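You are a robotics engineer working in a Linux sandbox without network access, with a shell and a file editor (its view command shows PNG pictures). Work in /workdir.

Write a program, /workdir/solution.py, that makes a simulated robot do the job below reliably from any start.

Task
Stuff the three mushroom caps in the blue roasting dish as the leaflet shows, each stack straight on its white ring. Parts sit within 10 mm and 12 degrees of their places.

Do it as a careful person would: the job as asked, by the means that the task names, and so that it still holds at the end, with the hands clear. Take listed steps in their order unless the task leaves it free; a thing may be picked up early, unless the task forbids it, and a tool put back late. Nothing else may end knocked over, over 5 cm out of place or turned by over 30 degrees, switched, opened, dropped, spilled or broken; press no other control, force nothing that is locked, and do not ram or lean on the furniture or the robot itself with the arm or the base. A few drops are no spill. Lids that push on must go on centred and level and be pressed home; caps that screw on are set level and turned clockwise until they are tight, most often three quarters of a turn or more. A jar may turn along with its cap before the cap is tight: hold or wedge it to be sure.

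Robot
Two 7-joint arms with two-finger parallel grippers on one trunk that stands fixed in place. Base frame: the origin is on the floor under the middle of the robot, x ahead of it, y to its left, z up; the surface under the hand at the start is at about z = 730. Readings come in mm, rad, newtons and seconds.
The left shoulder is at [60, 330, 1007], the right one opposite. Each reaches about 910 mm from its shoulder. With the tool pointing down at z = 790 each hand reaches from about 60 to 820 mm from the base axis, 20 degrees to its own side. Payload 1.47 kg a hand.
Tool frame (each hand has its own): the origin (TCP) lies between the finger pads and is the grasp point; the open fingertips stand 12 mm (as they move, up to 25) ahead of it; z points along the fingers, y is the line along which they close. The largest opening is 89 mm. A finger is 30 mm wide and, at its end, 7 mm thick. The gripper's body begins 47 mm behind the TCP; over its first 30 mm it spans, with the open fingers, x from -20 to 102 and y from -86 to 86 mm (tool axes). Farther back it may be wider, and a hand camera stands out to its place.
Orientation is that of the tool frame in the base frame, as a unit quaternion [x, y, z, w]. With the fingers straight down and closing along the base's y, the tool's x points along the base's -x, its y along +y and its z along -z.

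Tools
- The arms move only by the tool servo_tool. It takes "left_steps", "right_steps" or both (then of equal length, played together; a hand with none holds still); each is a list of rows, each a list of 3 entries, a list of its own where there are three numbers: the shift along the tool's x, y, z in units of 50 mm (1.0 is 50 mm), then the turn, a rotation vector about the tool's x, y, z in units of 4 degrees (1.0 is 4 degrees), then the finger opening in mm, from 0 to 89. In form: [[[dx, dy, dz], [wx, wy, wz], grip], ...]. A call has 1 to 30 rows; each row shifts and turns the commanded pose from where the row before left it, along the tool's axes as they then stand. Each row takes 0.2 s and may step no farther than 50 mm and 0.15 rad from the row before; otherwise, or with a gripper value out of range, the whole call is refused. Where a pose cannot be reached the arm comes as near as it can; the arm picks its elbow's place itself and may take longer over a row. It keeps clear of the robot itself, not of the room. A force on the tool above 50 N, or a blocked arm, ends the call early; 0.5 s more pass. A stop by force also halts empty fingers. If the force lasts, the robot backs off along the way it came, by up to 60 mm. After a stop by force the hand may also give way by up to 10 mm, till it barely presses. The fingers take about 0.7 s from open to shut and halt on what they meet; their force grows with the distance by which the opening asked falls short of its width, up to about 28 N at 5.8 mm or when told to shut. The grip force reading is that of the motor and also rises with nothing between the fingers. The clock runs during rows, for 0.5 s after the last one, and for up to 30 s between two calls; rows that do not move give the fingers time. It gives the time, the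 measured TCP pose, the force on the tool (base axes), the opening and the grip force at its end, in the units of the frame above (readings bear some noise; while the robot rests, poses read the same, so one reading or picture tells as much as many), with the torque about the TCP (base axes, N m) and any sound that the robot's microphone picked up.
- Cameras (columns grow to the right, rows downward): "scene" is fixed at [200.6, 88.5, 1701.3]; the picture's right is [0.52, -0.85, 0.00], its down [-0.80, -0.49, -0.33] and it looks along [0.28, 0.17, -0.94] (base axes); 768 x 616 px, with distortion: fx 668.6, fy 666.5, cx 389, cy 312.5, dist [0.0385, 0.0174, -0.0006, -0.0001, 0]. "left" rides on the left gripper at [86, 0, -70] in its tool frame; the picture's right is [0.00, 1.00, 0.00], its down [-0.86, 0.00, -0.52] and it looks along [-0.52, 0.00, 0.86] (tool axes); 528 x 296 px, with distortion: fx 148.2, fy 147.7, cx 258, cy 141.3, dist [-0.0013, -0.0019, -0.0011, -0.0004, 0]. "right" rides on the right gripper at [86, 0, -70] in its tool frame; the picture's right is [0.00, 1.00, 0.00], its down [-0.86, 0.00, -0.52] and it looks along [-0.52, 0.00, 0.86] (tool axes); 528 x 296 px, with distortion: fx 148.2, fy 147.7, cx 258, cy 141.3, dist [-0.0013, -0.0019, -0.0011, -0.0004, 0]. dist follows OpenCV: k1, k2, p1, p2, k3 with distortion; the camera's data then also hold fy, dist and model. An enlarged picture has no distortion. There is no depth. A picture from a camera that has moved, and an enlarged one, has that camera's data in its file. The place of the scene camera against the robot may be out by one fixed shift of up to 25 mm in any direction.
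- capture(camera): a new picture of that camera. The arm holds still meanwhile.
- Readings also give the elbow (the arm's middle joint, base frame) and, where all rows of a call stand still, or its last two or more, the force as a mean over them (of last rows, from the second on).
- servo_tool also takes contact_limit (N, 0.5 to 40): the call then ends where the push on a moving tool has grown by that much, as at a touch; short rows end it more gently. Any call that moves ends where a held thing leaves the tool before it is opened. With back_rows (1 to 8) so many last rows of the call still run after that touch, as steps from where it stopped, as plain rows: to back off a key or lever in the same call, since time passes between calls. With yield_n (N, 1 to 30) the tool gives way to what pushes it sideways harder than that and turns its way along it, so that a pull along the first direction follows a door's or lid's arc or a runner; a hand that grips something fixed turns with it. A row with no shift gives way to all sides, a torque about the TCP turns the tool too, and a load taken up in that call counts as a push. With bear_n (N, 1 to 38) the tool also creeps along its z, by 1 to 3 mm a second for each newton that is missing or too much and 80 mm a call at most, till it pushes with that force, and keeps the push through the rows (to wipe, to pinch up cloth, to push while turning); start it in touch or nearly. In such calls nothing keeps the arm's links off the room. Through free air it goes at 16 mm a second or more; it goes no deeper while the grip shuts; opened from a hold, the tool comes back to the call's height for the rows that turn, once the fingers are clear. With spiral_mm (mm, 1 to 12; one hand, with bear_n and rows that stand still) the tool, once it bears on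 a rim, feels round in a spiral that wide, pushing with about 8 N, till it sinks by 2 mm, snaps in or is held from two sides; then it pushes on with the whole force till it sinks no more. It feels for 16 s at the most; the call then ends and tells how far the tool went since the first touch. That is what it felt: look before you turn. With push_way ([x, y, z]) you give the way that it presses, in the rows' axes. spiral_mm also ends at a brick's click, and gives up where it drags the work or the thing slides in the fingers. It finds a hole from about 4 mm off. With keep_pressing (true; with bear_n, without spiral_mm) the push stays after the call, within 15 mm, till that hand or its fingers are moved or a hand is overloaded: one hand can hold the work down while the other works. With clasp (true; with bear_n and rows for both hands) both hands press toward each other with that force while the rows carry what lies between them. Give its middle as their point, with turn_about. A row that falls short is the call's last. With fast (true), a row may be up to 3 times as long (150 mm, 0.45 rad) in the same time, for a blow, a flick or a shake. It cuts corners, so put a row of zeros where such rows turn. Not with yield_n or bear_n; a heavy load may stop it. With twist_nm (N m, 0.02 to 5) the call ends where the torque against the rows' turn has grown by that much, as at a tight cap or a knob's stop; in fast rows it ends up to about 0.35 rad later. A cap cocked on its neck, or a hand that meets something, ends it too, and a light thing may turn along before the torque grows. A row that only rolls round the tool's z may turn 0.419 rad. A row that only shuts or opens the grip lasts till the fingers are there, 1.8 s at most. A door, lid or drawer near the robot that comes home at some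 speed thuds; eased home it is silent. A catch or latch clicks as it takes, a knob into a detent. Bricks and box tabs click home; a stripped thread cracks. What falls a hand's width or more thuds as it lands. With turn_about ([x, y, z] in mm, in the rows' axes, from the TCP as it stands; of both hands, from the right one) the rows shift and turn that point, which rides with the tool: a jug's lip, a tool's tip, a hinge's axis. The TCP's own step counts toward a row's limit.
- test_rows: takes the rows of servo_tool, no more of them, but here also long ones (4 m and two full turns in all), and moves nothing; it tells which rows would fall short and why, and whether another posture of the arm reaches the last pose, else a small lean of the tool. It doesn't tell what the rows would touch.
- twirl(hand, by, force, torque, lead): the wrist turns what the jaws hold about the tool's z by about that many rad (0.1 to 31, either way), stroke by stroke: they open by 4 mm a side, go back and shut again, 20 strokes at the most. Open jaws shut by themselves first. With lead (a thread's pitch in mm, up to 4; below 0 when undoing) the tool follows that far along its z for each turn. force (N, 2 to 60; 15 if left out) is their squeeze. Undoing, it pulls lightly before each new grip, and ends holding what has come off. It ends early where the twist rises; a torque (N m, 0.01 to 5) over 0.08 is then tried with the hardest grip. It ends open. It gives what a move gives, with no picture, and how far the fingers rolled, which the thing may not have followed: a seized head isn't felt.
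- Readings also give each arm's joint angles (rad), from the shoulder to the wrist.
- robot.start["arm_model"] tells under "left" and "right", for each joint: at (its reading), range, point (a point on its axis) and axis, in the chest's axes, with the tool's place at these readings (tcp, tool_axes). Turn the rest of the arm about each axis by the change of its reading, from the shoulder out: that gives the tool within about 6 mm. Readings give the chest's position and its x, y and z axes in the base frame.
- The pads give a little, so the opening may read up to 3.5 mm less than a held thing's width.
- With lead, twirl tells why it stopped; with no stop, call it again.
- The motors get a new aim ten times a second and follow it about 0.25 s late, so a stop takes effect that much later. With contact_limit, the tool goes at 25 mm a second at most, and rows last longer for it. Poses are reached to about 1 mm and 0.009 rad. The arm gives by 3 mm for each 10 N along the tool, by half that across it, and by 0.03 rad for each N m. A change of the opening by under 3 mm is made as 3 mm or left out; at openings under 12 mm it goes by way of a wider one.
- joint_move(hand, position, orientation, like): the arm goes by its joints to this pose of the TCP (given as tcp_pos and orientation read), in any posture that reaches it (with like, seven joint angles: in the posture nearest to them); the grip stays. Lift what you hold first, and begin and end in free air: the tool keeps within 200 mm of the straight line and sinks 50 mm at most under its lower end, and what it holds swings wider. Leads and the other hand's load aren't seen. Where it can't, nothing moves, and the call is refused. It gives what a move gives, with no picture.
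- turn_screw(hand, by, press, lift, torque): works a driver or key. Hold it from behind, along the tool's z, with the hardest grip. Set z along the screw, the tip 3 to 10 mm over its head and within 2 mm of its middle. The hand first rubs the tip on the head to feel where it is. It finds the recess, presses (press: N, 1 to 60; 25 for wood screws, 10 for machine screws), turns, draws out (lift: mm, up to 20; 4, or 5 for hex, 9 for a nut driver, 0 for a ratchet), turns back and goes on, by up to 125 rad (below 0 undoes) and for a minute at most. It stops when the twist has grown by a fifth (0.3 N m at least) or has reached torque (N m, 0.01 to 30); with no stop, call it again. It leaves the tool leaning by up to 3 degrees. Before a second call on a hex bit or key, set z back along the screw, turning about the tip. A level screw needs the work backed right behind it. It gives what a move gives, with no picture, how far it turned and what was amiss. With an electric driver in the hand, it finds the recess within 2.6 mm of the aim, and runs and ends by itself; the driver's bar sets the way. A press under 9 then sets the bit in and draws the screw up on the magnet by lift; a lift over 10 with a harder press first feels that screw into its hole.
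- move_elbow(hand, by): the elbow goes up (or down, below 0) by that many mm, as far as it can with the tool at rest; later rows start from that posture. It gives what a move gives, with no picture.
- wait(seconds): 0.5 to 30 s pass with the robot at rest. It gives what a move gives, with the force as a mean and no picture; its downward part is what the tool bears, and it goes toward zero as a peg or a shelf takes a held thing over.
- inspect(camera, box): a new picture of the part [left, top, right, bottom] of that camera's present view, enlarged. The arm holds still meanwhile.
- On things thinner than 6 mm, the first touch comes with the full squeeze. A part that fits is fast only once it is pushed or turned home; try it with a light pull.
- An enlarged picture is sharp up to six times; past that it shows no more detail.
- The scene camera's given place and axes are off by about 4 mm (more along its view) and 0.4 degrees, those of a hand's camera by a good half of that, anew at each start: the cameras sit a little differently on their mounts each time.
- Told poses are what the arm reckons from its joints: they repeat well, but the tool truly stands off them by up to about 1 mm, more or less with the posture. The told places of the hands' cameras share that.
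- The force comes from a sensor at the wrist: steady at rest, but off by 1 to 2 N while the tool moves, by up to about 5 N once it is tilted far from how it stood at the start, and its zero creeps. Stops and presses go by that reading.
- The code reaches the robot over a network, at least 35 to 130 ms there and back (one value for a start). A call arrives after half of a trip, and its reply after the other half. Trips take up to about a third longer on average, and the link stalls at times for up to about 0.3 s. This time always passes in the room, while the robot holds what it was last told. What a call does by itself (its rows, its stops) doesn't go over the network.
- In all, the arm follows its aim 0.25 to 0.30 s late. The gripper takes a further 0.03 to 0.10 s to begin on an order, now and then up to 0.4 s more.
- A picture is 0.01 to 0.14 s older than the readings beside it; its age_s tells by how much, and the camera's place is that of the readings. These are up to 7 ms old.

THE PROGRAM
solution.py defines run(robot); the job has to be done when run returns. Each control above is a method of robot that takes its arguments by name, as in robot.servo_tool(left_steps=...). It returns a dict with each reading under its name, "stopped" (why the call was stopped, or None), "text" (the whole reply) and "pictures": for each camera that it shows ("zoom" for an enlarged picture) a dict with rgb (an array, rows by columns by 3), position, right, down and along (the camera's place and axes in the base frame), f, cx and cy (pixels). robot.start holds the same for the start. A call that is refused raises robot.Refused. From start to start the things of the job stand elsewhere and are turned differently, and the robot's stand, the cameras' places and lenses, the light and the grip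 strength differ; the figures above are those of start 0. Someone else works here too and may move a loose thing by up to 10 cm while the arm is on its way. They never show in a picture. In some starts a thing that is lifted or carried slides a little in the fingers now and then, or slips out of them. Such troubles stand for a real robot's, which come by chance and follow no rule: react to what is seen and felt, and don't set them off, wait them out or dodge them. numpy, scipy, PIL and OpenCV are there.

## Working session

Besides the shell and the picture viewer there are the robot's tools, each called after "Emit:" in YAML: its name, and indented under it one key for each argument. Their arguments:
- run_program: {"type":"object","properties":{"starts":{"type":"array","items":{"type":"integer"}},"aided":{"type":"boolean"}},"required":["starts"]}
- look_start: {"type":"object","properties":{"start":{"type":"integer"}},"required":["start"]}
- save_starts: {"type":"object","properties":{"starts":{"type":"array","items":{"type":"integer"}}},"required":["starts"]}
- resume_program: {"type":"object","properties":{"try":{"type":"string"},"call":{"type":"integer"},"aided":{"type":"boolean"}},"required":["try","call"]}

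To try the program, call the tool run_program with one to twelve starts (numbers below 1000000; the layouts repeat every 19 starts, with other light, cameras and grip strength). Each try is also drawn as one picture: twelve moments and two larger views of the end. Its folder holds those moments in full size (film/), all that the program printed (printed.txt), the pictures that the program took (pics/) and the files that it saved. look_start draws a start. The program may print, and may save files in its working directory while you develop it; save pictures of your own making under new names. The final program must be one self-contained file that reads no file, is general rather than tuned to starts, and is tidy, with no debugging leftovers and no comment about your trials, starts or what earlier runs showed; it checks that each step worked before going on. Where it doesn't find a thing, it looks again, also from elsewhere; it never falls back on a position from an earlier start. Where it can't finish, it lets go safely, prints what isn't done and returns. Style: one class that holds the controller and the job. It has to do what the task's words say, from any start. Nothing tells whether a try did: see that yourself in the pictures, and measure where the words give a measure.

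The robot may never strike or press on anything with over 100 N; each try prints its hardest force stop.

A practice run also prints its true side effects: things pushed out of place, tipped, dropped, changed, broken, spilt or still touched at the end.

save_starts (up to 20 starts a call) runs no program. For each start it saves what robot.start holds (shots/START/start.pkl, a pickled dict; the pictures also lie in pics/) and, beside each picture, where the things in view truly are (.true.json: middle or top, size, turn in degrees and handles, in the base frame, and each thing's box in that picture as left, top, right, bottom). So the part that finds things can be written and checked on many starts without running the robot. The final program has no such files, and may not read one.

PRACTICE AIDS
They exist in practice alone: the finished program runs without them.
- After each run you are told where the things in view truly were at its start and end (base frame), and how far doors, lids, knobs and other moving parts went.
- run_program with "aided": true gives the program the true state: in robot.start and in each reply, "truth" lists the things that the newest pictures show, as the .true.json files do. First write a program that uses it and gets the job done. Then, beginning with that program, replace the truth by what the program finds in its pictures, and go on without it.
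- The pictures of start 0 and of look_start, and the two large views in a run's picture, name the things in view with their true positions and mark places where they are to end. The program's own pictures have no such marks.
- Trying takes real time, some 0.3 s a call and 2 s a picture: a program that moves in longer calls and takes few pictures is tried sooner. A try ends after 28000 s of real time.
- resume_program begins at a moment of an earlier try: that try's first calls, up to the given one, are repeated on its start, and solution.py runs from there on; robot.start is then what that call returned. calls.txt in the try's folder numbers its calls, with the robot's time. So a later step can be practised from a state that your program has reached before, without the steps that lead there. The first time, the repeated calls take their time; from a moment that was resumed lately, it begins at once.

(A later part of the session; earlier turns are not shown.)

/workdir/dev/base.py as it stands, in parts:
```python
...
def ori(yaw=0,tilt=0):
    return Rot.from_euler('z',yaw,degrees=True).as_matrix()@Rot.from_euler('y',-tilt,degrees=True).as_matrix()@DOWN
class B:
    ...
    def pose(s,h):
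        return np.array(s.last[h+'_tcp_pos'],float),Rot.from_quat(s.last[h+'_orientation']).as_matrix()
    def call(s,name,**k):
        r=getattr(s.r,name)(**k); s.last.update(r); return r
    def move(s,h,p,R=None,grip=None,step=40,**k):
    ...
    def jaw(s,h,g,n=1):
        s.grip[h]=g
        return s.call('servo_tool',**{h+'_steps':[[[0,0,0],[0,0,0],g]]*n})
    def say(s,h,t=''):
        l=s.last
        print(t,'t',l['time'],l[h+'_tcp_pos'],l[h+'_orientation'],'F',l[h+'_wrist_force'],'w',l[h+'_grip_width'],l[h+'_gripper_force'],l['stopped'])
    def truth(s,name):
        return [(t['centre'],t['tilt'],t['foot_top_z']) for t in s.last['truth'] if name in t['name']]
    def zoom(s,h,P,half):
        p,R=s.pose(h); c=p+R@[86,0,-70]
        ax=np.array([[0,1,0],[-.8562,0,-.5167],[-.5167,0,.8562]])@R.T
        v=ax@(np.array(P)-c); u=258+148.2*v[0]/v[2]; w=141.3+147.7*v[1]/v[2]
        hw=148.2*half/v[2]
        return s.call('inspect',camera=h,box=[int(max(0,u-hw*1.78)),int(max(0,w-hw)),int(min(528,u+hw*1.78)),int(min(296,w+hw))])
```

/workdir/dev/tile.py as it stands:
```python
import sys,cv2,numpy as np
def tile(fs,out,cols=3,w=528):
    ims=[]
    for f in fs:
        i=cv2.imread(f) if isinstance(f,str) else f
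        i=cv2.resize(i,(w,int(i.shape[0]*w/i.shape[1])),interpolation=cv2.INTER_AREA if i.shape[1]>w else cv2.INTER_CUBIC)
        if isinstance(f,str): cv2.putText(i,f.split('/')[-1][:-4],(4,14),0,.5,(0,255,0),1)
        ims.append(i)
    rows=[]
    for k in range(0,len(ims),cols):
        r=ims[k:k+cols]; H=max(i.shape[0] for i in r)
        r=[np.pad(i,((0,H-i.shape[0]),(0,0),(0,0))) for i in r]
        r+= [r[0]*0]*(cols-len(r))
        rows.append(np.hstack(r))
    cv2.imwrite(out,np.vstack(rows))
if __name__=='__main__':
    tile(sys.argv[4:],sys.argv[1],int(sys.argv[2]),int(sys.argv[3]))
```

View /workdir/pics/a.png

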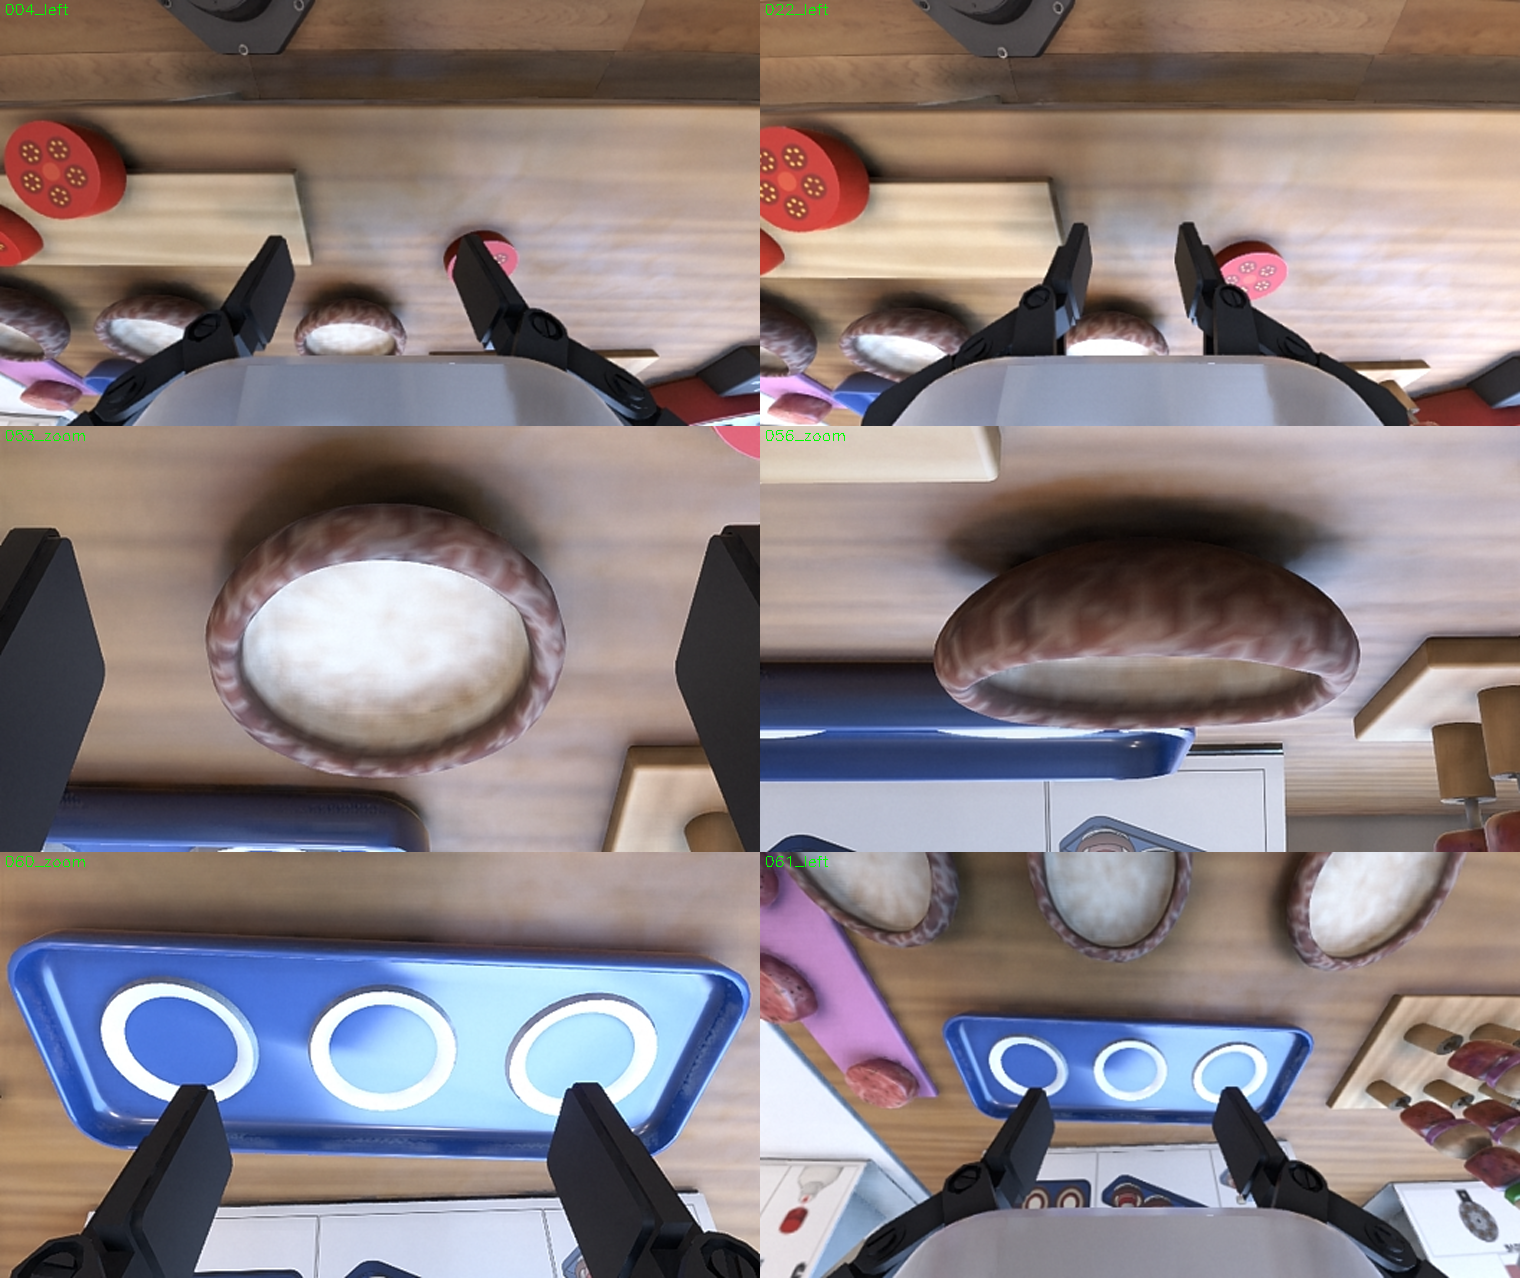

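```bash
cd /workdir; cat >> dev/base.py <<'E'
def ext(g): return 25.3-54+np.sqrt(54**2-(g/2-9)**2)
E
cat dev/base.py > solution.py; cat >> solution.py <<'E'
def run(robot):
    b=B(robot); h='left'
    def tr(n):
        b.call('capture',camera='left'); print('   TRUTH',n,b.truth(n))
    b.move('right',[400,-330,1000])
    # cap by near rim
    R=ori(90)
    b.move(h,[479-44,202,850],R,grip=34); b.say(h)
    b.zoom(h,[479,202,750],70)
    b.move(h,[479-44,202,749+25],R,step=10,contact_limit=4); b.say(h,'down')
    for g in [24,20,16,12,9,6,3,0]:
        b.jaw(h,g); b.say(h,'jaw %d'%g)
        if b.last['left_gripper_force']>10: break
    tr('cap')
    b.move(h,[479-44,202,840],R,step=15); b.say(h,'lift'); tr('cap')
    b.zoom(h,[479,202,815],70)
    b.move(h,[638-44,213,840],R,step=30); b.say(h,'over'); tr('cap')
    b.move(h,[638-44,213,770],R,step=5,contact_limit=2); b.say(h,'set'); tr('cap')
    b.jaw(h,26); tr('cap')
    b.move(h,[638-44,213,860],R,step=20); tr('cap')
    for name,P,top,dia,depth in [('patty',[464,-48],757,57,11),('tomato',[367,134],752,52,9),('cheese',[332,-21],756,40,11)]:
        R=ori(0)
        b.move(h,P+[860],R,grip=dia+18); b.say(h,name)
        z=top-depth+ext(dia)
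        b.move(h,P+[z],R,step=10,contact_limit=4); b.say(h,'down')
        for g in [dia+6,dia+3,dia,dia-3,dia-6]:
            b.jaw(h,g); b.say(h,'jaw %d'%g)
            if b.last['left_gripper_force']>10: break
        tr(name)
        b.move(h,P+[860],R,step=20); b.say(h,'lift'); tr(name)
        b.zoom(h,P+[840],45)
        b.move(h,[638,213,860],R,step=30); b.say(h,'over');b.zoom(h,[638,213,800],70)
        b.move(h,[638,213,770],R,step=5,contact_limit=2); b.say(h,'set'); tr(name)
        b.zoom(h,[638,213,770],50)
        b.jaw(h,dia+6); tr(name); b.say(h,'open')
        b.move(h,[638,213,860],R,step=20); tr(name); tr('cap')
    b.move(h,[520,213,820],ori(0,30),grip=89);b.zoom(h,[638,213,770],50)
E
```

```text
(no output)
```

Emit:
run_program:
  starts: [0]
  aided: true

```text
start 0: the program ran to its end; ended at 107 s after 86 calls; force stops 0; side effects: stuff patty0 broken; picture: runs/004_start0/film.png
truly, at the start (base frame, mm): roasting dish middle [638.0, 213.0, 741.0], turned -93.0 degrees; mushroom cap middle [485.0, 366.0, 745.0], turned 91.0 degrees; lamb patty middle [464.0, -48.0, 747.0], turned 89.0 degrees; tomato slice middle [404.0, 467.0, 736.0], turned -14.0 degrees; goat cheese round middle [324.0, 52.0, 746.0], turned -164.0 degrees; mushroom cap middle [479.0, 202.0, 745.0], turned 126.0 degrees; lamb patty middle [547.0, -80.0, 747.0], turned 8.0 degrees; tomato slice middle [326.0, 220.0, 745.0], turned 149.0 degrees; goat cheese round middle [332.0, -21.0, 748.0], turned -52.0 degrees; mushroom cap middle [469.0, 58.0, 745.0], turned -175.0 degrees; lamb patty middle [644.0, -41.0, 747.0], turned -46.0 degrees; tomato slice middle [367.0, 134.0, 746.0], turned 140.0 degrees; goat cheese round middle [399.0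, -100.0, 748.0], turned 163.0 degrees; lamb skewer middle [594.0, 487.0, 829.0], turned 90.0 degrees; topping board middle [367.0, 115.0, 735.0], turned -90.0 degrees; lamb skewer middle [658.0, 487.0, 829.0], turned 137.0 degrees
truly, at the end (base frame, mm): roasting dish middle [638.0, 213.0, 741.0], turned -93.0 degrees; mushroom cap middle [485.0, 366.0, 745.0], turned 91.0 degrees; lamb patty middle [642.0, 216.0, 744.0], turned 89.0 degrees; goat cheese round middle [324.0, 52.0, 746.0], turned -164.0 degrees; mushroom cap middle [368.0, 134.0, 767.0], turned 129.0 degrees; lamb patty middle [547.0, -80.0, 747.0], turned 8.0 degrees; tomato slice middle [326.0, 220.0, 745.0], turned 149.0 degrees; goat cheese round middle [639.0, 215.0, 762.0], turned -52.0 degrees; mushroom cap middle [469.0, 58.0, 745.0], turned -175.0 degrees; lamb patty middle [644.0, -41.0, 747.0], turned -46.0 degrees; tomato slice middle [367.0, 134.0, 746.0], turned 140.0 degrees; goat cheese round middle [399.0, -100.0, 748.0], turned 163.0 degrees; topping board middle [367.0, 115.0, 735.0], turned -90.0 degrees; shaker lid middle [477.0, -282.0, 766.0], turned 90.0 degrees; spout cap middle [392.0, -290.0, 748.0], turned 90.0 degrees; mixing wheel middle [392.0, -375.0, 754.0], turned 90.0 degrees
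67.0, 736.0], 0, [730.0, 742.0]), ([326.0, 220.0, 745.0], 22, [726.0, 764.0]), ([367.0, 134.0, 746.0], 0, [740.0, 752.0])]
   TRUTH cap [([485.0, 366.0, 745.0], 0, [730.0, 761.0]), ([368.0, 134.0, 767.0], 0, [752.0, 783.0]), ([469.0, 58.0, 745.0], 0, [730.0, 761.0]), ([392.0, -290.0, 748.0], 0, [740.0, 757.0])]
cheese t 81.2 [332.4, -20.1, 859.2] [0.002, 1.0, -0.001, 0.003] F [0.0, 0.0, 0.0] w 57.7 0.1 None
down t 86.3 [331.2, -22.1, 769.1] [-0.003, 1.0, -0.003, -0.001] F [0.3, -0.3, -0.2] w 57.7 0.0 None
jaw 46 t 87.3 [331.2, -22.2, 769.0] [-0.002, 1.0, 0.001, -0.003] F [0.3, -0.2, -0.1] w 45.5 0.0 None
jaw 43 t 88.7 [331.1, -22.1, 769.7] [-0.002, 1.0, 0.001, -0.003] F [0.4, -0.1, -0.3] w 42.5 0.1 None
jaw 40 t 89.5 [331.1, -22.1, 769.8] [-0.002, 1.0, 0.001, -0.003] F [0.4, -0.2, 0.0] w 39.6 0.1 None
jaw 37 t 90.9 [331.1, -22.1, 769.8] [-0.002, 1.0, 0.001, -0.003] F [0.2, -0.1, 0.0] w 39.2 4.6 None
jaw 34 t 91.9 [331.3, -22.3, 769.8] [-0.002, 1.0, 0.001, -0.003] F [0.3, -0.2, 2.3] w 38.9 17.8 None
   TRUTH cheese [([324.0, 52.0, 746.0], 30, [727.0, 765.0]), ([332.0, -22.0, 748.0], 0, [740.0, 756.0]), ([399.0, -100.0, 748.0], 0, [740.0, 756.0])]
lift t 93.7 [331.5, -20.0, 859.7] [0.002, 1.0, -0.003, 0.0] F [0.3, -0.1, -0.3] w 38.9 17.6 None
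   TRUTH cheese [([324.0, 52.0, 746.0], 30, [727.0, 765.0]), ([333.0, -20.0, 838.0], 1, [830.0, 846.0]), ([399.0, -100.0, 748.0], 0, [740.0, 756.0])]
over t 97.1 [637.4, 213.4, 861.0] [-0.002, 1.0, 0.0, 0.002] F [0.0, -0.6, -0.5] w 38.9 17.4 None
set t 101.5 [637.9, 214.8, 783.3] [0.001, 1.0, 0.001, 0.001] F [0.4, -0.1, 0.3] w 38.9 18.0 stopped in row 18 (left hand): the force on the tool changed by as much as was asked; the commanded pose now lies on the row's line, as far along as the tool got
   TRUTH cheese [([324.0, 52.0, 746.0], 30, [727.0, 765.0]), ([639.0, 215.0, 762.0], 0, [754.0, 770.0]), ([399.0, -100.0, 748.0], 0, [740.0, 756.0])]
   TRUTH cheese [([324.0, 52.0, 746.0], 30, [727.0, 765.0]), ([639.0, 215.0, 762.0], 0, [754.0, 770.0]), ([399.0, -100.0, 748.0], 0, [740.0, 756.0])]
open t 102.8 [637.8, 214.7, 783.3] [0.001, 1.0, 0.001, 0.002] F [0.3, -0.4, -0.1] w 45.5 0.1 None
   TRUTH cheese [([324.0, 52.0, 746.0], 30, [727.0, 765.0]), ([639.0, 215.0, 762.0], 0, [754.0, 770.0]), ([399.0, -100.0, 748.0], 0, [740.0, 756.0])]
   TRUTH cap [([485.0, 366.0, 745.0], 0, [730.0, 761.0]), ([368.0, 134.0, 767.0], 0, [752.0, 783.0]), ([469.0, 58.0, 745.0], 0, [730.0, 761.0]), ([392.0, -290.0, 748.0], 0, [740.0, 757.0])]
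```

```bash
cd /workdir; cut -c1-260 runs/004_start0/printed.txt | head -62; python3 dev/tile.py pics/a.png 3 520 runs/004_start0/pics/*zoom.png
```

```text
 t 5.3 [435.1, 202.2, 850.5] [0.708, -0.706, -0.002, 0.001] F [0.1, 0.1, 0.0] w 34.0 0.0 None
down t 9.1 [435.6, 202.2, 773.7] [-0.706, 0.708, -0.003, 0.002] F [-0.2, -0.5, -0.5] w 34.0 0.0 None
jaw 24 t 10.1 [435.6, 202.2, 773.5] [-0.706, 0.708, -0.003, 0.002] F [0.2, -0.2, -0.1] w 24.1 0.0 None
jaw 20 t 10.9 [435.6, 202.2, 773.5] [-0.706, 0.708, -0.003, 0.002] F [0.2, 0.0, 0.1] w 20.0 0.1 None
jaw 16 t 11.9 [435.6, 202.2, 773.5] [-0.706, 0.708, -0.003, 0.002] F [0.3, -0.1, -0.1] w 15.9 0.0 None
jaw 12 t 13.0 [435.6, 202.2, 773.5] [-0.706, 0.708, -0.003, 0.002] F [0.3, -0.3, -0.1] w 12.6 1.0 None
jaw 9 t 14.0 [435.5, 202.2, 773.5] [-0.706, 0.708, -0.003, 0.002] F [-0.1, -0.3, 0.1] w 11.5 12.1 None
   TRUTH cap [([485.0, 366.0, 745.0], 0, [730.0, 761.0]), ([478.0, 203.0, 746.0], 0, [730.0, 762.0]), ([469.0, 58.0, 745.0], 0, [730.0, 761.0]), ([392.0, -290.0, 748.0], 0, [740.0, 757.0])]
lift t 15.8 [434.9, 202.1, 840.4] [-0.707, 0.707, 0.001, -0.001] F [-0.1, -0.5, -0.7] w 11.5 11.1 None
   TRUTH cap [([485.0, 366.0, 745.0], 0, [730.0, 761.0]), ([477.0, 203.0, 812.0], 0, [796.0, 828.0]), ([469.0, 58.0, 745.0], 0, [730.0, 761.0]), ([392.0, -290.0, 748.0], 0, [740.0, 757.0])]
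over t 17.9 [593.9, 212.9, 840.3] [-0.706, 0.708, 0.0, 0.0] F [-0.1, -0.2, -0.5] w 11.5 11.0 None
   TRUTH cap [([485.0, 366.0, 745.0], 0, [730.0, 761.0]), ([636.0, 213.0, 812.0], 0, [796.0, 827.0]), ([469.0, 58.0, 745.0], 0, [730.0, 761.0]), ([392.0, -290.0, 748.0], 0, [740.0, 757.0])]
set t 21.6 [594.0, 212.4, 777.9] [-0.706, 0.708, -0.001, 0.0] F [0.2, -0.2, -0.2] w 11.1 11.0 stopped in row 15 (left hand): the force on the tool changed by as much as was asked; the commanded pose now lies on the row's line, as far along as the tool got
   TRUTH cap [([485.0, 366.0, 745.0], 0, [730.0, 761.0]), ([636.0, 213.0, 751.0], 1, [734.0, 768.0]), ([469.0, 58.0, 745.0], 0, [730.0, 761.0]), ([392.0, -290.0, 748.0], 0, [740.0, 757.0])]
   TRUTH cap [([485.0, 366.0, 745.0], 0, [730.0, 761.0]), ([637.0, 213.0, 751.0], 0, [735.0, 766.0]), ([469.0, 58.0, 745.0], 0, [730.0, 761.0]), ([392.0, -290.0, 748.0], 0, [740.0, 757.0])]
   TRUTH cap [([485.0, 366.0, 745.0], 0, [730.0, 761.0]), ([637.0, 213.0, 751.0], 0, [735.0, 766.0]), ([469.0, 58.0, 745.0], 0, [730.0, 761.0]), ([392.0, -290.0, 748.0], 0, [740.0, 757.0])]
patty t 27.8 [463.8, -47.7, 861.0] [0.002, 1.0, -0.001, 0.0] F [0.5, -0.5, 0.1] w 75.1 0.0 None
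down t 32.2 [463.0, -47.7, 768.3] [0.001, 1.0, -0.002, -0.001] F [0.1, -0.2, 0.2] w 75.1 0.1 None
jaw 63 t 33.2 [463.1, -47.8, 768.2] [0.001, 1.0, -0.002, -0.001] F [0.3, -0.2, 0.4] w 63.3 0.1 None
jaw 60 t 34.6 [463.1, -47.8, 768.2] [0.001, 1.0, -0.002, -0.001] F [0.4, -0.3, 0.0] w 60.3 0.1 None
jaw 57 t 35.9 [463.1, -47.7, 768.2] [0.001, 1.0, -0.002, -0.001] F [0.1, -0.2, 0.2] w 57.4 0.0 None
jaw 54 t 37.3 [463.1, -47.8, 768.3] [0.001, 1.0, -0.002, -0.001] F [0.2, -0.2, 0.1] w 54.4 3.0 None
jaw 51 t 38.9 [463.1, -47.8, 768.3] [0.001, 1.0, -0.002, -0.001] F [0.1, -0.3, 0.1] w 53.3 6.4 None
   TRUTH patty [([464.0, -48.0, 748.0], 0, [738.0, 757.0]), ([547.0, -80.0, 747.0], 0, [738.0, 757.0]), ([644.0, -41.0, 747.0], 0, [738.0, 757.0]), ([547.0, -48.0, 734.0], 0, [730.0, 738.0])]
lift t 40.9 [465.1, -47.7, 860.5] [-0.003, 1.0, 0.001, 0.0] F [-0.1, -0.4, 0.0] w 53.3 6.2 None
   TRUTH patty [([466.0, -48.0, 840.0], 0, [830.0, 849.0]), ([547.0, -80.0, 747.0], 0, [738.0, 757.0]), ([644.0, -41.0, 747.0], 0, [738.0, 757.0]), ([547.0, -48.0, 734.0], 0, [730.0, 738.0])]
over t 44.7 [637.4, 210.8, 858.3] [0.002, 1.0, -0.002, 0.002] F [0.3, -0.3, -0.6] w 53.3 6.3 None
set t 49.1 [637.6, 212.3, 779.8] [0.002, 1.0, 0.002, -0.001] F [0.0, -0.5, -0.1] w 53.3 6.3 stopped in row 18 (left hand): the force on the tool changed by as much as was asked; the commanded pose now lies on the row's line, as far along as the tool got
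   TRUTH patty [([639.0, 212.0, 759.0], 0, [749.0, 768.0]), ([547.0, -80.0, 747.0], 0, [738.0, 757.0]), ([644.0, -41.0, 747.0], 0, [738.0, 757.0])]
   TRUTH patty [([641.0, 214.0, 759.0], 0, [749.0, 768.0]), ([547.0, -80.0, 747.0], 0, [738.0, 757.0]), ([644.0, -41.0, 747.0], 0, [738.0, 757.0])]
open t 51.1 [638.0, 213.8, 780.1] [0.001, 1.0, 0.002, -0.001] F [-0.1, -0.1, -0.9] w 62.9 0.1 None
   TRUTH patty [([641.0, 213.0, 838.0], 0, [829.0, 848.0]), ([547.0, -80.0, 747.0], 0, [738.0, 757.0]), ([644.0, -41.0, 747.0], 0, [738.0, 757.0])]
   TRUTH cap [([485.0, 366.0, 745.0], 0, [730.0, 761.0]), ([639.0, 213.0, 831.0], 0, [815.0, 847.0]), ([469.0, 58.0, 745.0], 0, [730.0, 761.0]), ([392.0, -290.0, 748.0], 0, [740.0, 757.0])]
tomato t 55.2 [366.6, 134.7, 861.8] [0.002, 1.0, -0.002, 0.001] F [0.5, -0.4, -0.9] w 70.3 0.0 None
down t 58.9 [367.5, 134.2, 793.0] [0.002, 1.0, -0.002, -0.001] F [-0.1, 0.1, -0.5] w 69.9 0.1 stopped in row 9 (left hand): the force on the tool changed by as much as was asked; the commanded pose now lies on the row's line, as far along as the tool got
jaw 58 t 60.3 [366.9, 134.2, 793.9] [0.002, 1.0, -0.001, 0.001] F [0.1, -0.1, 2.4] w 57.0 0.3 None
jaw 55 t 61.3 [366.9, 134.2, 793.8] [0.002, 1.0, -0.001, 0.001] F [0.0, -0.4, 2.6] w 54.8 2.0 None
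jaw 52 t 62.4 [366.8, 134.2, 794.1] [0.002, 1.0, -0.001, 0.001] F [0.0, -0.4, 2.5] w 53.6 6.0 None
jaw 49 t 63.9 [367.0, 134.0, 793.9] [0.001, 1.0, -0.003, -0.002] F [-0.3, -0.2, 3.0] w 51.1 7.1 None
jaw 46 t 65.7 [367.2, 134.1, 794.4] [0.002, 1.0, -0.002, 0.0] F [-0.1, 0.0, 3.0] w 48.5 8.5 None
   TRUTH tomato [([404.0, 467.0, 736.0], 0, [730.0, 742.0]), ([326.0, 220.0, 745.0], 22, [726.0, 764.0]), ([367.0, 134.0, 745.0], 0, [739.0, 751.0])]
lift t 67.2 [366.8, 133.8, 859.1] [-0.004, 1.0, 0.002, -0.001] F [0.3, -0.6, -0.3] w 48.5 8.0 None
   TRUTH tomato [([404.0, 467.0, 736.0], 0, [730.0, 742.0]), ([326.0, 220.0, 745.0], 22, [726.0, 764.0]), ([367.0, 134.0, 746.0], 0, [740.0, 752.0])]
over t 70.2 [638.6, 211.9, 859.1] [0.002, 1.0, -0.001, 0.0] F [0.3, -0.1, -0.6] w 48.5 8.6 None
set t 74.6 [638.4, 213.7, 771.6] [0.002, 1.0, -0.001, 0.0] F [0.1, -0.1, -0.3] w 48.5 8.8 None
   TRUTH tomato [([404.0, 467.0, 736.0], 0, [730.0, 742.0]), ([326.0, 220.0, 745.0], 22, [726.0, 764.0]), ([367.0, 134.0, 746.0], 0, [740.0, 752.0])]
   TRUTH tomato [([404.0, 467.0, 736.0], 0, [730.0, 742.0]), ([326.0, 220.0, 745.0], 22, [726.0, 764.0]), ([367.0, 134.0, 746.0], 0, [740.0, 752.0])]
open t 75.8 [638.9, 214.2, 771.7] [0.002, 1.0, -0.001, 0.0] F [0.3, -0.3, 0.1] w 57.7 0.0 None
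   TRUTH tomato [([404.0, 467.0, 736.0], 0, [730.0, 742.0]), ([326.0, 220.0, 745.0], 22, [726.0, 764.0]), ([367.0, 134.0, 746.0], 0, [740.0, 752.0])]
   TRUTH cap [([485.0, 366.0, 745.0], 0, [730.0, 761.0]), ([368.0, 134.0, 767.0], 0, [752.0, 783.0]), ([469.0, 58.0, 745.0], 0, [730.0, 761.0]), ([392.0, -290.0, 748.0], 0, [740.0, 757.0])]
cheese t 81.2 [332.4, -20.1, 859.2] [0.002, 1.0, -0.001, 0.003] F [0.0, 0.0, 0.0] w 57.7 0.1 None
down t 86.3 [331.2, -22.1, 769.1] [-0.003, 1.0, -0.003, -0.001] F [0.3, -0.3, -0.2] w 57.7 0.0 None
jaw 46 t 87.3 [331.2, -22.2, 769.0] [-0.002, 1.0, 0.001, -0.003] F [0.3, -0.2, -0.1] w 45.5 0.0 None
jaw 43 t 88.7 [331.1, -22.1, 769.7] [-0.002, 1.0, 0.001, -0.003] F [0.4, -0.1, -0.3] w 42.5 0.1 None
jaw 40 t 89.5 [331.1, -22.1, 769.8] [-0.002, 1.0, 0.001, -0.003] F [0.4, -0.2, 0.0] w 39.6 0.1 None
jaw 37 t 90.9 [331.1, -22.1, 769.8] [-0.002, 1.0, 0.001, -0.003] F [0.2, -0.1, 0.0] w 39.2 4.6 None
jaw 34 t 91.9 [331.3, -22.3, 769.8] [-0.002, 1.0, 0.001, -0.003] F [0.3, -0.2, 2.3] w 38.9 17.8 None
   TRUTH cheese [([324.0, 52.0, 746.0], 30, [727.0, 765.0]), ([332.0, -22.0, 748.0], 0, [740.0, 756.0]), ([399.0, -100.0, 748.0], 0, [740.0, 756.0])]
lift t 93.7 [331.5, -20.0, 859.7] [0.002, 1.0, -0.003, 0.0] F [0.3, -0.1, -0.3] w 38.9 17.6 None
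   TRUTH cheese [([324.0, 52.0, 746.0], 30, [727.0, 765.0]), ([333.0, -20.0, 838.0], 1, [830.0, 846.0]), ([399.0, -100.0, 748.0], 0, [740.0, 756.0])]
over t 97.1 [637.4, 213.4, 861.0] [-0.002, 1.0, 0.0, 0.002] F [0.0, -0.6, -0.5] w 38.9 17.4 None
set t 101.5 [637.9, 214.8, 783.3] [0.001, 1.0, 0.001, 0.001] F [0.4, -0.1, 0.3] w 38.9 18.0 stopped in row 18 (left hand): the force on the tool changed by as much as was asked; the commanded pose now lies on the row's line, as far along as the tool got
```

View /workdir/pics/a.png

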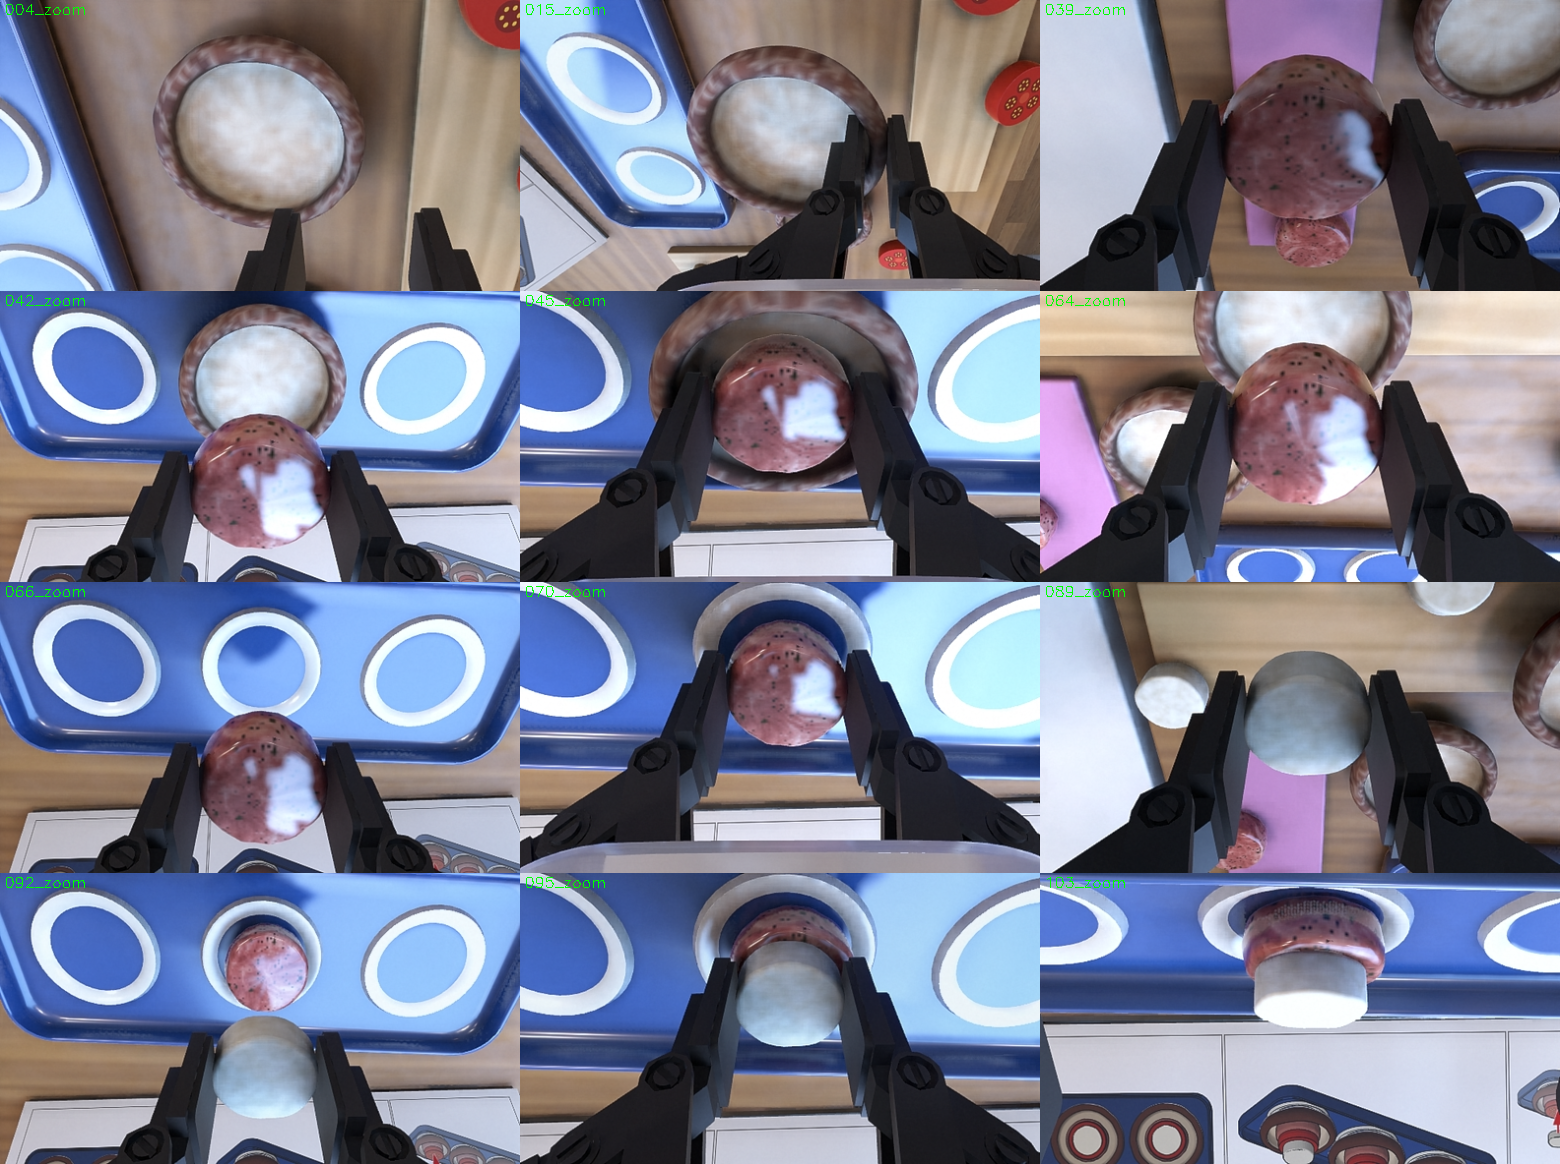

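```bash
cd /workdir; python3 -c "import cv2,scipy,numpy;print(cv2.__version__,scipy.__version__,numpy.__version__)"; pip list 2>/dev/null | head -40
cat dev/base.py > solution.py; cat >> solution.py <<'E'
def run(robot):
    b=B(robot); log=[]; T={}
    def note(tag,r,h=None):
        for k,p in r['pictures'].items(): log.append(dict(tag=tag,cam=k,hand=h,pic=p,truth=r['truth'],grip=dict(b.grip),pose=b.pose(h) if h else None))
        for t in r['truth']:
            if not any(t['name']==k[0] and np.hypot(k[1]-t['centre'][0],k[2]-t['centre'][1])<20 for k in T): T[(t['name'],*t['centre'][:2])]=t
    note('start',robot.start)
    park={'left':[230,600,1000],'right':[230,-600,1000]}
    for h in park:
        p,_=b.pose(h); b.move(h,[p[0],p[1],max(p[2],1000)]); b.move(h,park[h],ori(0)); b.say(h,'park'); print(b.last[h+'_joint angles'],b.last[h+'_elbow'])
    note('scene',b.call('capture',camera='scene'))
    D=np.array([t for k,t in T.items() if 'dish' in k[0]][0]['centre'])
    for h,sts in [('left',[(-230,200),(-230,160),(-230,0),(-230,-40)]),('right',[(-230,-280),(-230,-240),(-70,-240),(-70,-280)])]:
        for dx,dy in sts:
            b.move(h,[D[0]+dx,D[1]+dy,990],ori(0)); b.say(h,'survey')
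            note('survey',b.call('capture',camera=h),h)
            note('surveyz',b.call('inspect',camera=h,box=[126,20,390,168]),h)
        for k,t in sorted(T.items(),key=lambda a:a[0][2]):
            if not any(w in k[0] for w in ['mushroom','lamb patty','tomato','cheese']): continue
            c=np.array(t['centre'])
            if (c[1]>D[1]-170)!=(h=='left'): continue
            if np.hypot(c[0]-60,c[1]-(330 if h=='left' else -330))>720: offs=[(-110,-60),(-110,0)]
            elif c[0]>D[0]+30: offs=[(-40,-100),(0,0)]
            elif 'mush' in k[0]: offs=[(20,-100),(-20,0)]
            else: offs=[(20,100),(20,-100),(0,0)]
            p,_=b.pose(h)
            if p[2]>900: b.move(h,[D[0]-200,c[1],950],ori(0))
            for dx,dy in offs:
                b.move(h,[c[0]+dx,c[1]+dy,835],ori(0),grip=75)
                if b.last['stopped']: b.say(h,'look')
                r=b.zoom(h,c,t['size'][0]/2+30); note(('look',k),r,h)
        b.move(h,[D[0]-200,D[1]+(0 if h=='left' else -200),850],ori(0))
        if h=='left':
            for dy in (-105,0,105):
                b.move(h,[D[0]-50,D[1]+dy,850],ori(0)); note(('ring',dy),b.zoom(h,D+[0,dy,0],65),h)
            b.move(h,[D[0]-200,D[1],850],ori(0))
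        b.move(h,[D[0]-200,D[1]+(0 if h=='left' else -200),1000],ori(0),grip=89)
        b.move(h,park[h],ori(0))
    pickle.dump((log,T),open('data.pkl','wb'))
E
```

```text
4.12.0 1.16.1 2.3.5
```

Emit:
run_program:
  starts: [10,26]
  aided: true

```text
start 10: the program ran to its end; ended at 109 s after 108 calls; force stops 0; side effects: none; picture: runs/005_start10/film.png
truly, at the start (base frame, mm): roasting dish middle [664.0, 72.0, 741.0], turned -91.0 degrees; mushroom cap middle [533.0, 185.0, 745.0], turned 91.0 degrees; lamb patty middle [530.0, -242.0, 746.0], turned -152.0 degrees; tomato slice middle [415.0, 132.0, 746.0], turned 158.0 degrees; goat cheese round middle [407.0, -98.0, 748.0], turned 88.0 degrees; mushroom cap middle [527.0, 40.0, 745.0], turned 178.0 degrees; lamb patty middle [634.0, -231.0, 747.0], turned -131.0 degrees; tomato slice middle [389.0, 236.0, 736.0], turned -32.0 degrees; goat cheese round middle [405.0, -164.0, 748.0], turned 88.0 degrees; mushroom cap middle [520.0, -89.0, 745.0], turned -170.0 degrees; lamb patty middle [832.0, -154.0, 739.0], turned 33.0 degrees; tomato slice middle [379.0, 8.0, 746.0], turned 3.0 degrees; goat cheese round middle [403.0, -230.0, 748.0], turned 88.0 degrees; patty board middle [600.0, -193.0, 734.0], turned -90.0 degrees; shaker lid middle [527.0, -432.0, 766.0], turned 90.0 degrees; spout cap middle [442.0, -440.0, 748.0], turned 90.0 degrees
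truly, at the end (base frame, mm): roasting dish middle [664.0, 72.0, 741.0], turned -91.0 degrees; mushroom cap middle [533.0, 185.0, 745.0], turned 91.0 degrees; lamb patty middle [530.0, -242.0, 746.0], turned -152.0 degrees; tomato slice middle [415.0, 132.0, 746.0], turned 158.0 degrees; goat cheese round middle [407.0, -98.0, 748.0], turned 88.0 degrees; mushroom cap middle [527.0, 40.0, 745.0], turned 178.0 degrees; lamb patty middle [634.0, -231.0, 747.0], turned -131.0 degrees; tomato slice middle [389.0, 236.0, 736.0], turned -32.0 degrees; goat cheese round middle [405.0, -164.0, 748.0], turned 88.0 degrees; mushroom cap middle [520.0, -89.0, 745.0], turned -170.0 degrees; lamb patty middle [832.0, -154.0, 739.0], turned 33.0 degrees; tomato slice middle [379.0, 8.0, 746.0], turned 3.0 degrees; goat cheese round middle [403.0, -230.0, 748.0], turned 88.0 degrees; mixing wheel middle [442.0, -525.0, 754.0], turned 90.0 degrees; spout cap middle [442.0, -440.0, 748.0], turned 90.0 degrees; drying board middle [487.0, -480.0, 739.0], turned -90.0 degrees
park t 4.8 [230.9, 600.1, 999.7] [0.0, 1.0, 0.001, 0.0] F [0.0, 0.1, -0.2] w 88.8 0.0 None
[0.775, -1.592, -0.829, 2.307, -1.035, 2.112, -3.058] [-123.0, 563.0, 1037.2]
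park t 9.4 [231.3, -599.5, 1000.8] [-0.001, 1.0, 0.0, 0.0] F [-0.1, -0.1, 0.1] w 88.8 0.1 None
[-2.367, 1.587, 2.314, 2.306, -1.031, 2.108, -3.058] [-123.0, -562.8, 1038.1]
survey t 13.0 [433.2, 273.2, 991.5] [0.0, 1.0, 0.0, 0.0] F [-0.1, 0.2, 0.0] w 88.8 0.1 None
survey t 14.3 [434.7, 232.1, 989.9] [0.0, 1.0, 0.001, 0.0] F [-0.2, 0.2, -0.1] w 88.8 0.1 None
survey t 16.3 [433.6, 71.5, 990.8] [0.0, 1.0, -0.003, 0.001] F [-0.1, -0.2, 0.1] w 88.8 0.0 None
survey t 17.4 [433.6, 31.8, 990.3] [0.0, 1.0, 0.001, 0.002] F [-0.5, -0.1, 0.2] w 88.8 0.1 None
survey t 65.0 [433.3, -209.3, 989.8] [-0.001, 1.0, 0.0, 0.0] F [0.1, -0.1, 0.1] w 88.8 0.0 None
survey t 66.3 [434.4, -168.2, 989.4] [-0.001, 1.0, -0.001, 0.0] F [0.0, 0.0, -0.1] w 88.8 0.1 None
survey t 68.0 [593.6, -168.6, 989.3] [0.002, 1.0, 0.0, -0.001] F [-0.5, -0.3, -0.2] w 88.8 0.0 None
survey t 69.4 [593.9, -208.2, 990.3] [0.001, 1.0, 0.002, 0.001] F [-0.2, -0.4, 0.2] w 88.8 0.1 None

start 26: the program ran to its end; ended at 113 s after 110 calls; force stops 0; side effects: none; picture: runs/005_start26/film.png
truly, at the start (base frame, mm): roasting dish middle [651.0, 135.0, 741.0], turned -87.0 degrees; mushroom cap middle [474.0, 327.0, 745.0], turned 86.0 degrees; lamb patty middle [465.0, -144.0, 747.0], turned 61.0 degrees; tomato slice middle [359.0, 363.0, 736.0], turned 140.0 degrees; goat cheese round middle [348.0, -10.0, 748.0], turned -157.0 degrees; mushroom cap middle [477.0, 165.0, 745.0], turned 143.0 degrees; lamb patty middle [559.0, -96.0, 747.0], turned 161.0 degrees; tomato slice middle [367.0, 167.0, 746.0], turned 115.0 degrees; goat cheese round middle [367.0, -74.0, 748.0], turned 1.0 degrees; mushroom cap middle [498.0, 29.0, 745.0], turned -176.0 degrees; lamb patty middle [667.0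, -148.0, 745.0], turned 174.0 degrees; tomato slice middle [326.0, 71.0, 745.0], turned 95.0 degrees; goat cheese round middle [332.0, -148.0, 748.0], turned -40.0 degrees; patty board middle [559.0, -96.0, 734.0], turned -89.0 degrees; topping board middle [367.0, 65.0, 735.0], turned -90.0 degrees; shaker lid middle [477.0, -332.0, 766.0], turned 90.0 degrees
truly, at the end (base frame, mm): roasting dish middle [651.0, 135.0, 741.0], turned -87.0 degrees; mushroom cap middle [474.0, 327.0, 745.0], turned 86.0 degrees; lamb patty middle [465.0, -144.0, 747.0], turned 61.0 degrees; tomato slice middle [359.0, 363.0, 736.0], turned 140.0 degrees; goat cheese round middle [348.0, -10.0, 748.0], turned -157.0 degrees; mushroom cap middle [477.0, 165.0, 745.0], turned 143.0 degrees; lamb patty middle [559.0, -96.0, 747.0], turned 161.0 degrees; tomato slice middle [367.0, 167.0, 746.0], turned 115.0 degrees; goat cheese round middle [367.0, -74.0, 748.0], turned 1.0 degrees; mushroom cap middle [498.0, 29.0, 745.0], turned -176.0 degrees; lamb patty middle [667.0, -148.0, 745.0], turned 174.0 degrees; tomato slice middle [326.0, 71.0, 745.0], turned 95.0 degrees; goat cheese round middle [332.0, -148.0, 748.0], turned -40.0 degrees; mixing wheel middle [392.0, -425.0, 754.0], turned 90.0 degrees; sealing ring middle [477.0, -425.0, 750.0], turned 90.0 degrees; spout cap middle [392.0, -340.0, 748.0], turned 90.0 degrees
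park t 4.4 [229.7, 600.5, 1001.0] [0.0, 1.0, 0.0, 0.0] F [0.0, -0.2, 0.0] w 88.8 0.0 None
[0.77, -1.588, -0.827, 2.306, -1.031, 2.11, -3.061] [-124.1, 562.0, 1037.0]
park t 9.6 [230.6, -600.2, 1000.7] [0.0, 1.0, 0.0, 0.0] F [-0.2, -0.1, 0.1] w 88.8 0.0 None
[0.771, -1.588, -0.827, 2.307, -1.031, 2.108, -3.061] [-124.2, -561.8, 1038.0]
survey t 12.9 [421.1, 335.2, 989.2] [-0.001, 1.0, 0.0, 0.0] F [-0.1, -0.1, -0.1] w 88.8 0.0 None
survey t 14.0 [420.8, 295.0, 990.2] [-0.001, 1.0, 0.001, 0.0] F [-0.2, -0.5, -0.4] w 88.8 0.0 None
survey t 15.8 [421.2, 135.0, 989.8] [-0.002, 1.0, 0.001, -0.001] F [0.2, -0.2, -0.5] w 88.8 0.0 None
survey t 16.9 [420.4, 94.9, 991.2] [0.003, 1.0, 0.001, -0.001] F [0.7, 0.4, 0.2] w 88.8 0.1 None
survey t 72.9 [420.8, -145.3, 990.6] [0.001, 1.0, -0.001, -0.001] F [0.4, -0.2, 0.2] w 88.8 0.0 None
survey t 74.8 [422.0, -105.5, 989.0] [0.0, 1.0, 0.0, 0.0] F [-0.1, 0.4, 0.4] w 88.8 0.1 None
survey t 76.3 [581.1, -103.9, 990.3] [-0.001, 1.0, 0.0, -0.001] F [-0.4, 0.7, 0.5] w 88.8 0.1 None
survey t 78.3 [581.1, -144.8, 989.6] [0.0, 1.0, 0.0, 0.0] F [-0.3, 0.2, 0.1] w 88.8 0.1 None
```

```bash
cd /workdir; ls runs runs/*start10; cut -c1-200 runs/*start10/printed.txt; df -h . | tail -1
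```

```text
runs:
001_start0
003_start0
004_start0
005_start10
005_start26

runs/005_start10:
calls.txt
data.pkl
film
film.png
pics
printed.txt
solution.py
park t 4.8 [230.9, 600.1, 999.7] [0.0, 1.0, 0.001, 0.0] F [0.0, 0.1, -0.2] w 88.8 0.0 None
[0.775, -1.592, -0.829, 2.307, -1.035, 2.112, -3.058] [-123.0, 563.0, 1037.2]
park t 9.4 [231.3, -599.5, 1000.8] [-0.001, 1.0, 0.0, 0.0] F [-0.1, -0.1, 0.1] w 88.8 0.1 None
[-2.367, 1.587, 2.314, 2.306, -1.031, 2.108, -3.058] [-123.0, -562.8, 1038.1]
survey t 13.0 [433.2, 273.2, 991.5] [0.0, 1.0, 0.0, 0.0] F [-0.1, 0.2, 0.0] w 88.8 0.1 None
survey t 14.3 [434.7, 232.1, 989.9] [0.0, 1.0, 0.001, 0.0] F [-0.2, 0.2, -0.1] w 88.8 0.1 None
survey t 16.3 [433.6, 71.5, 990.8] [0.0, 1.0, -0.003, 0.001] F [-0.1, -0.2, 0.1] w 88.8 0.0 None
survey t 17.4 [433.6, 31.8, 990.3] [0.0, 1.0, 0.001, 0.002] F [-0.5, -0.1, 0.2] w 88.8 0.1 None
survey t 65.0 [433.3, -209.3, 989.8] [-0.001, 1.0, 0.0, 0.0] F [0.1, -0.1, 0.1] w 88.8 0.0 None
survey t 66.3 [434.4, -168.2, 989.4] [-0.001, 1.0, -0.001, 0.0] F [0.0, 0.0, -0.1] w 88.8 0.1 None
survey t 68.0 [593.6, -168.6, 989.3] [0.002, 1.0, 0.0, -0.001] F [-0.5, -0.3, -0.2] w 88.8 0.0 None
survey t 69.4 [593.9, -208.2, 990.3] [0.001, 1.0, 0.002, 0.001] F [-0.2, -0.4, 0.2] w 88.8 0.1 None
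/dev/vda        252G  1.6G   80G   2% /
```

```bash
cd /workdir; cat > dev/show.py <<'E'
import pickle,sys,cv2
sys.path.insert(0,'dev')
from tile import tile
log,T=pickle.load(open(sys.argv[1]+'/data.pkl','rb'))
tags=sys.argv[2].split(',')
ims=[e['pic']['rgb'][...,::-1].copy() for e in log if (e['tag'] if isinstance(e['tag'],str) else e['tag'][0]) in tags]
tile(ims,sys.argv[3],int(sys.argv[4]),int(sys.argv[5]))
E
python3 dev/show.py runs/005_start10 scene,survey pics/a.png 3 528;python3 dev/show.py runs/005_start26 look,ring pics/b.png 5 320
```

```text
(no output)
```

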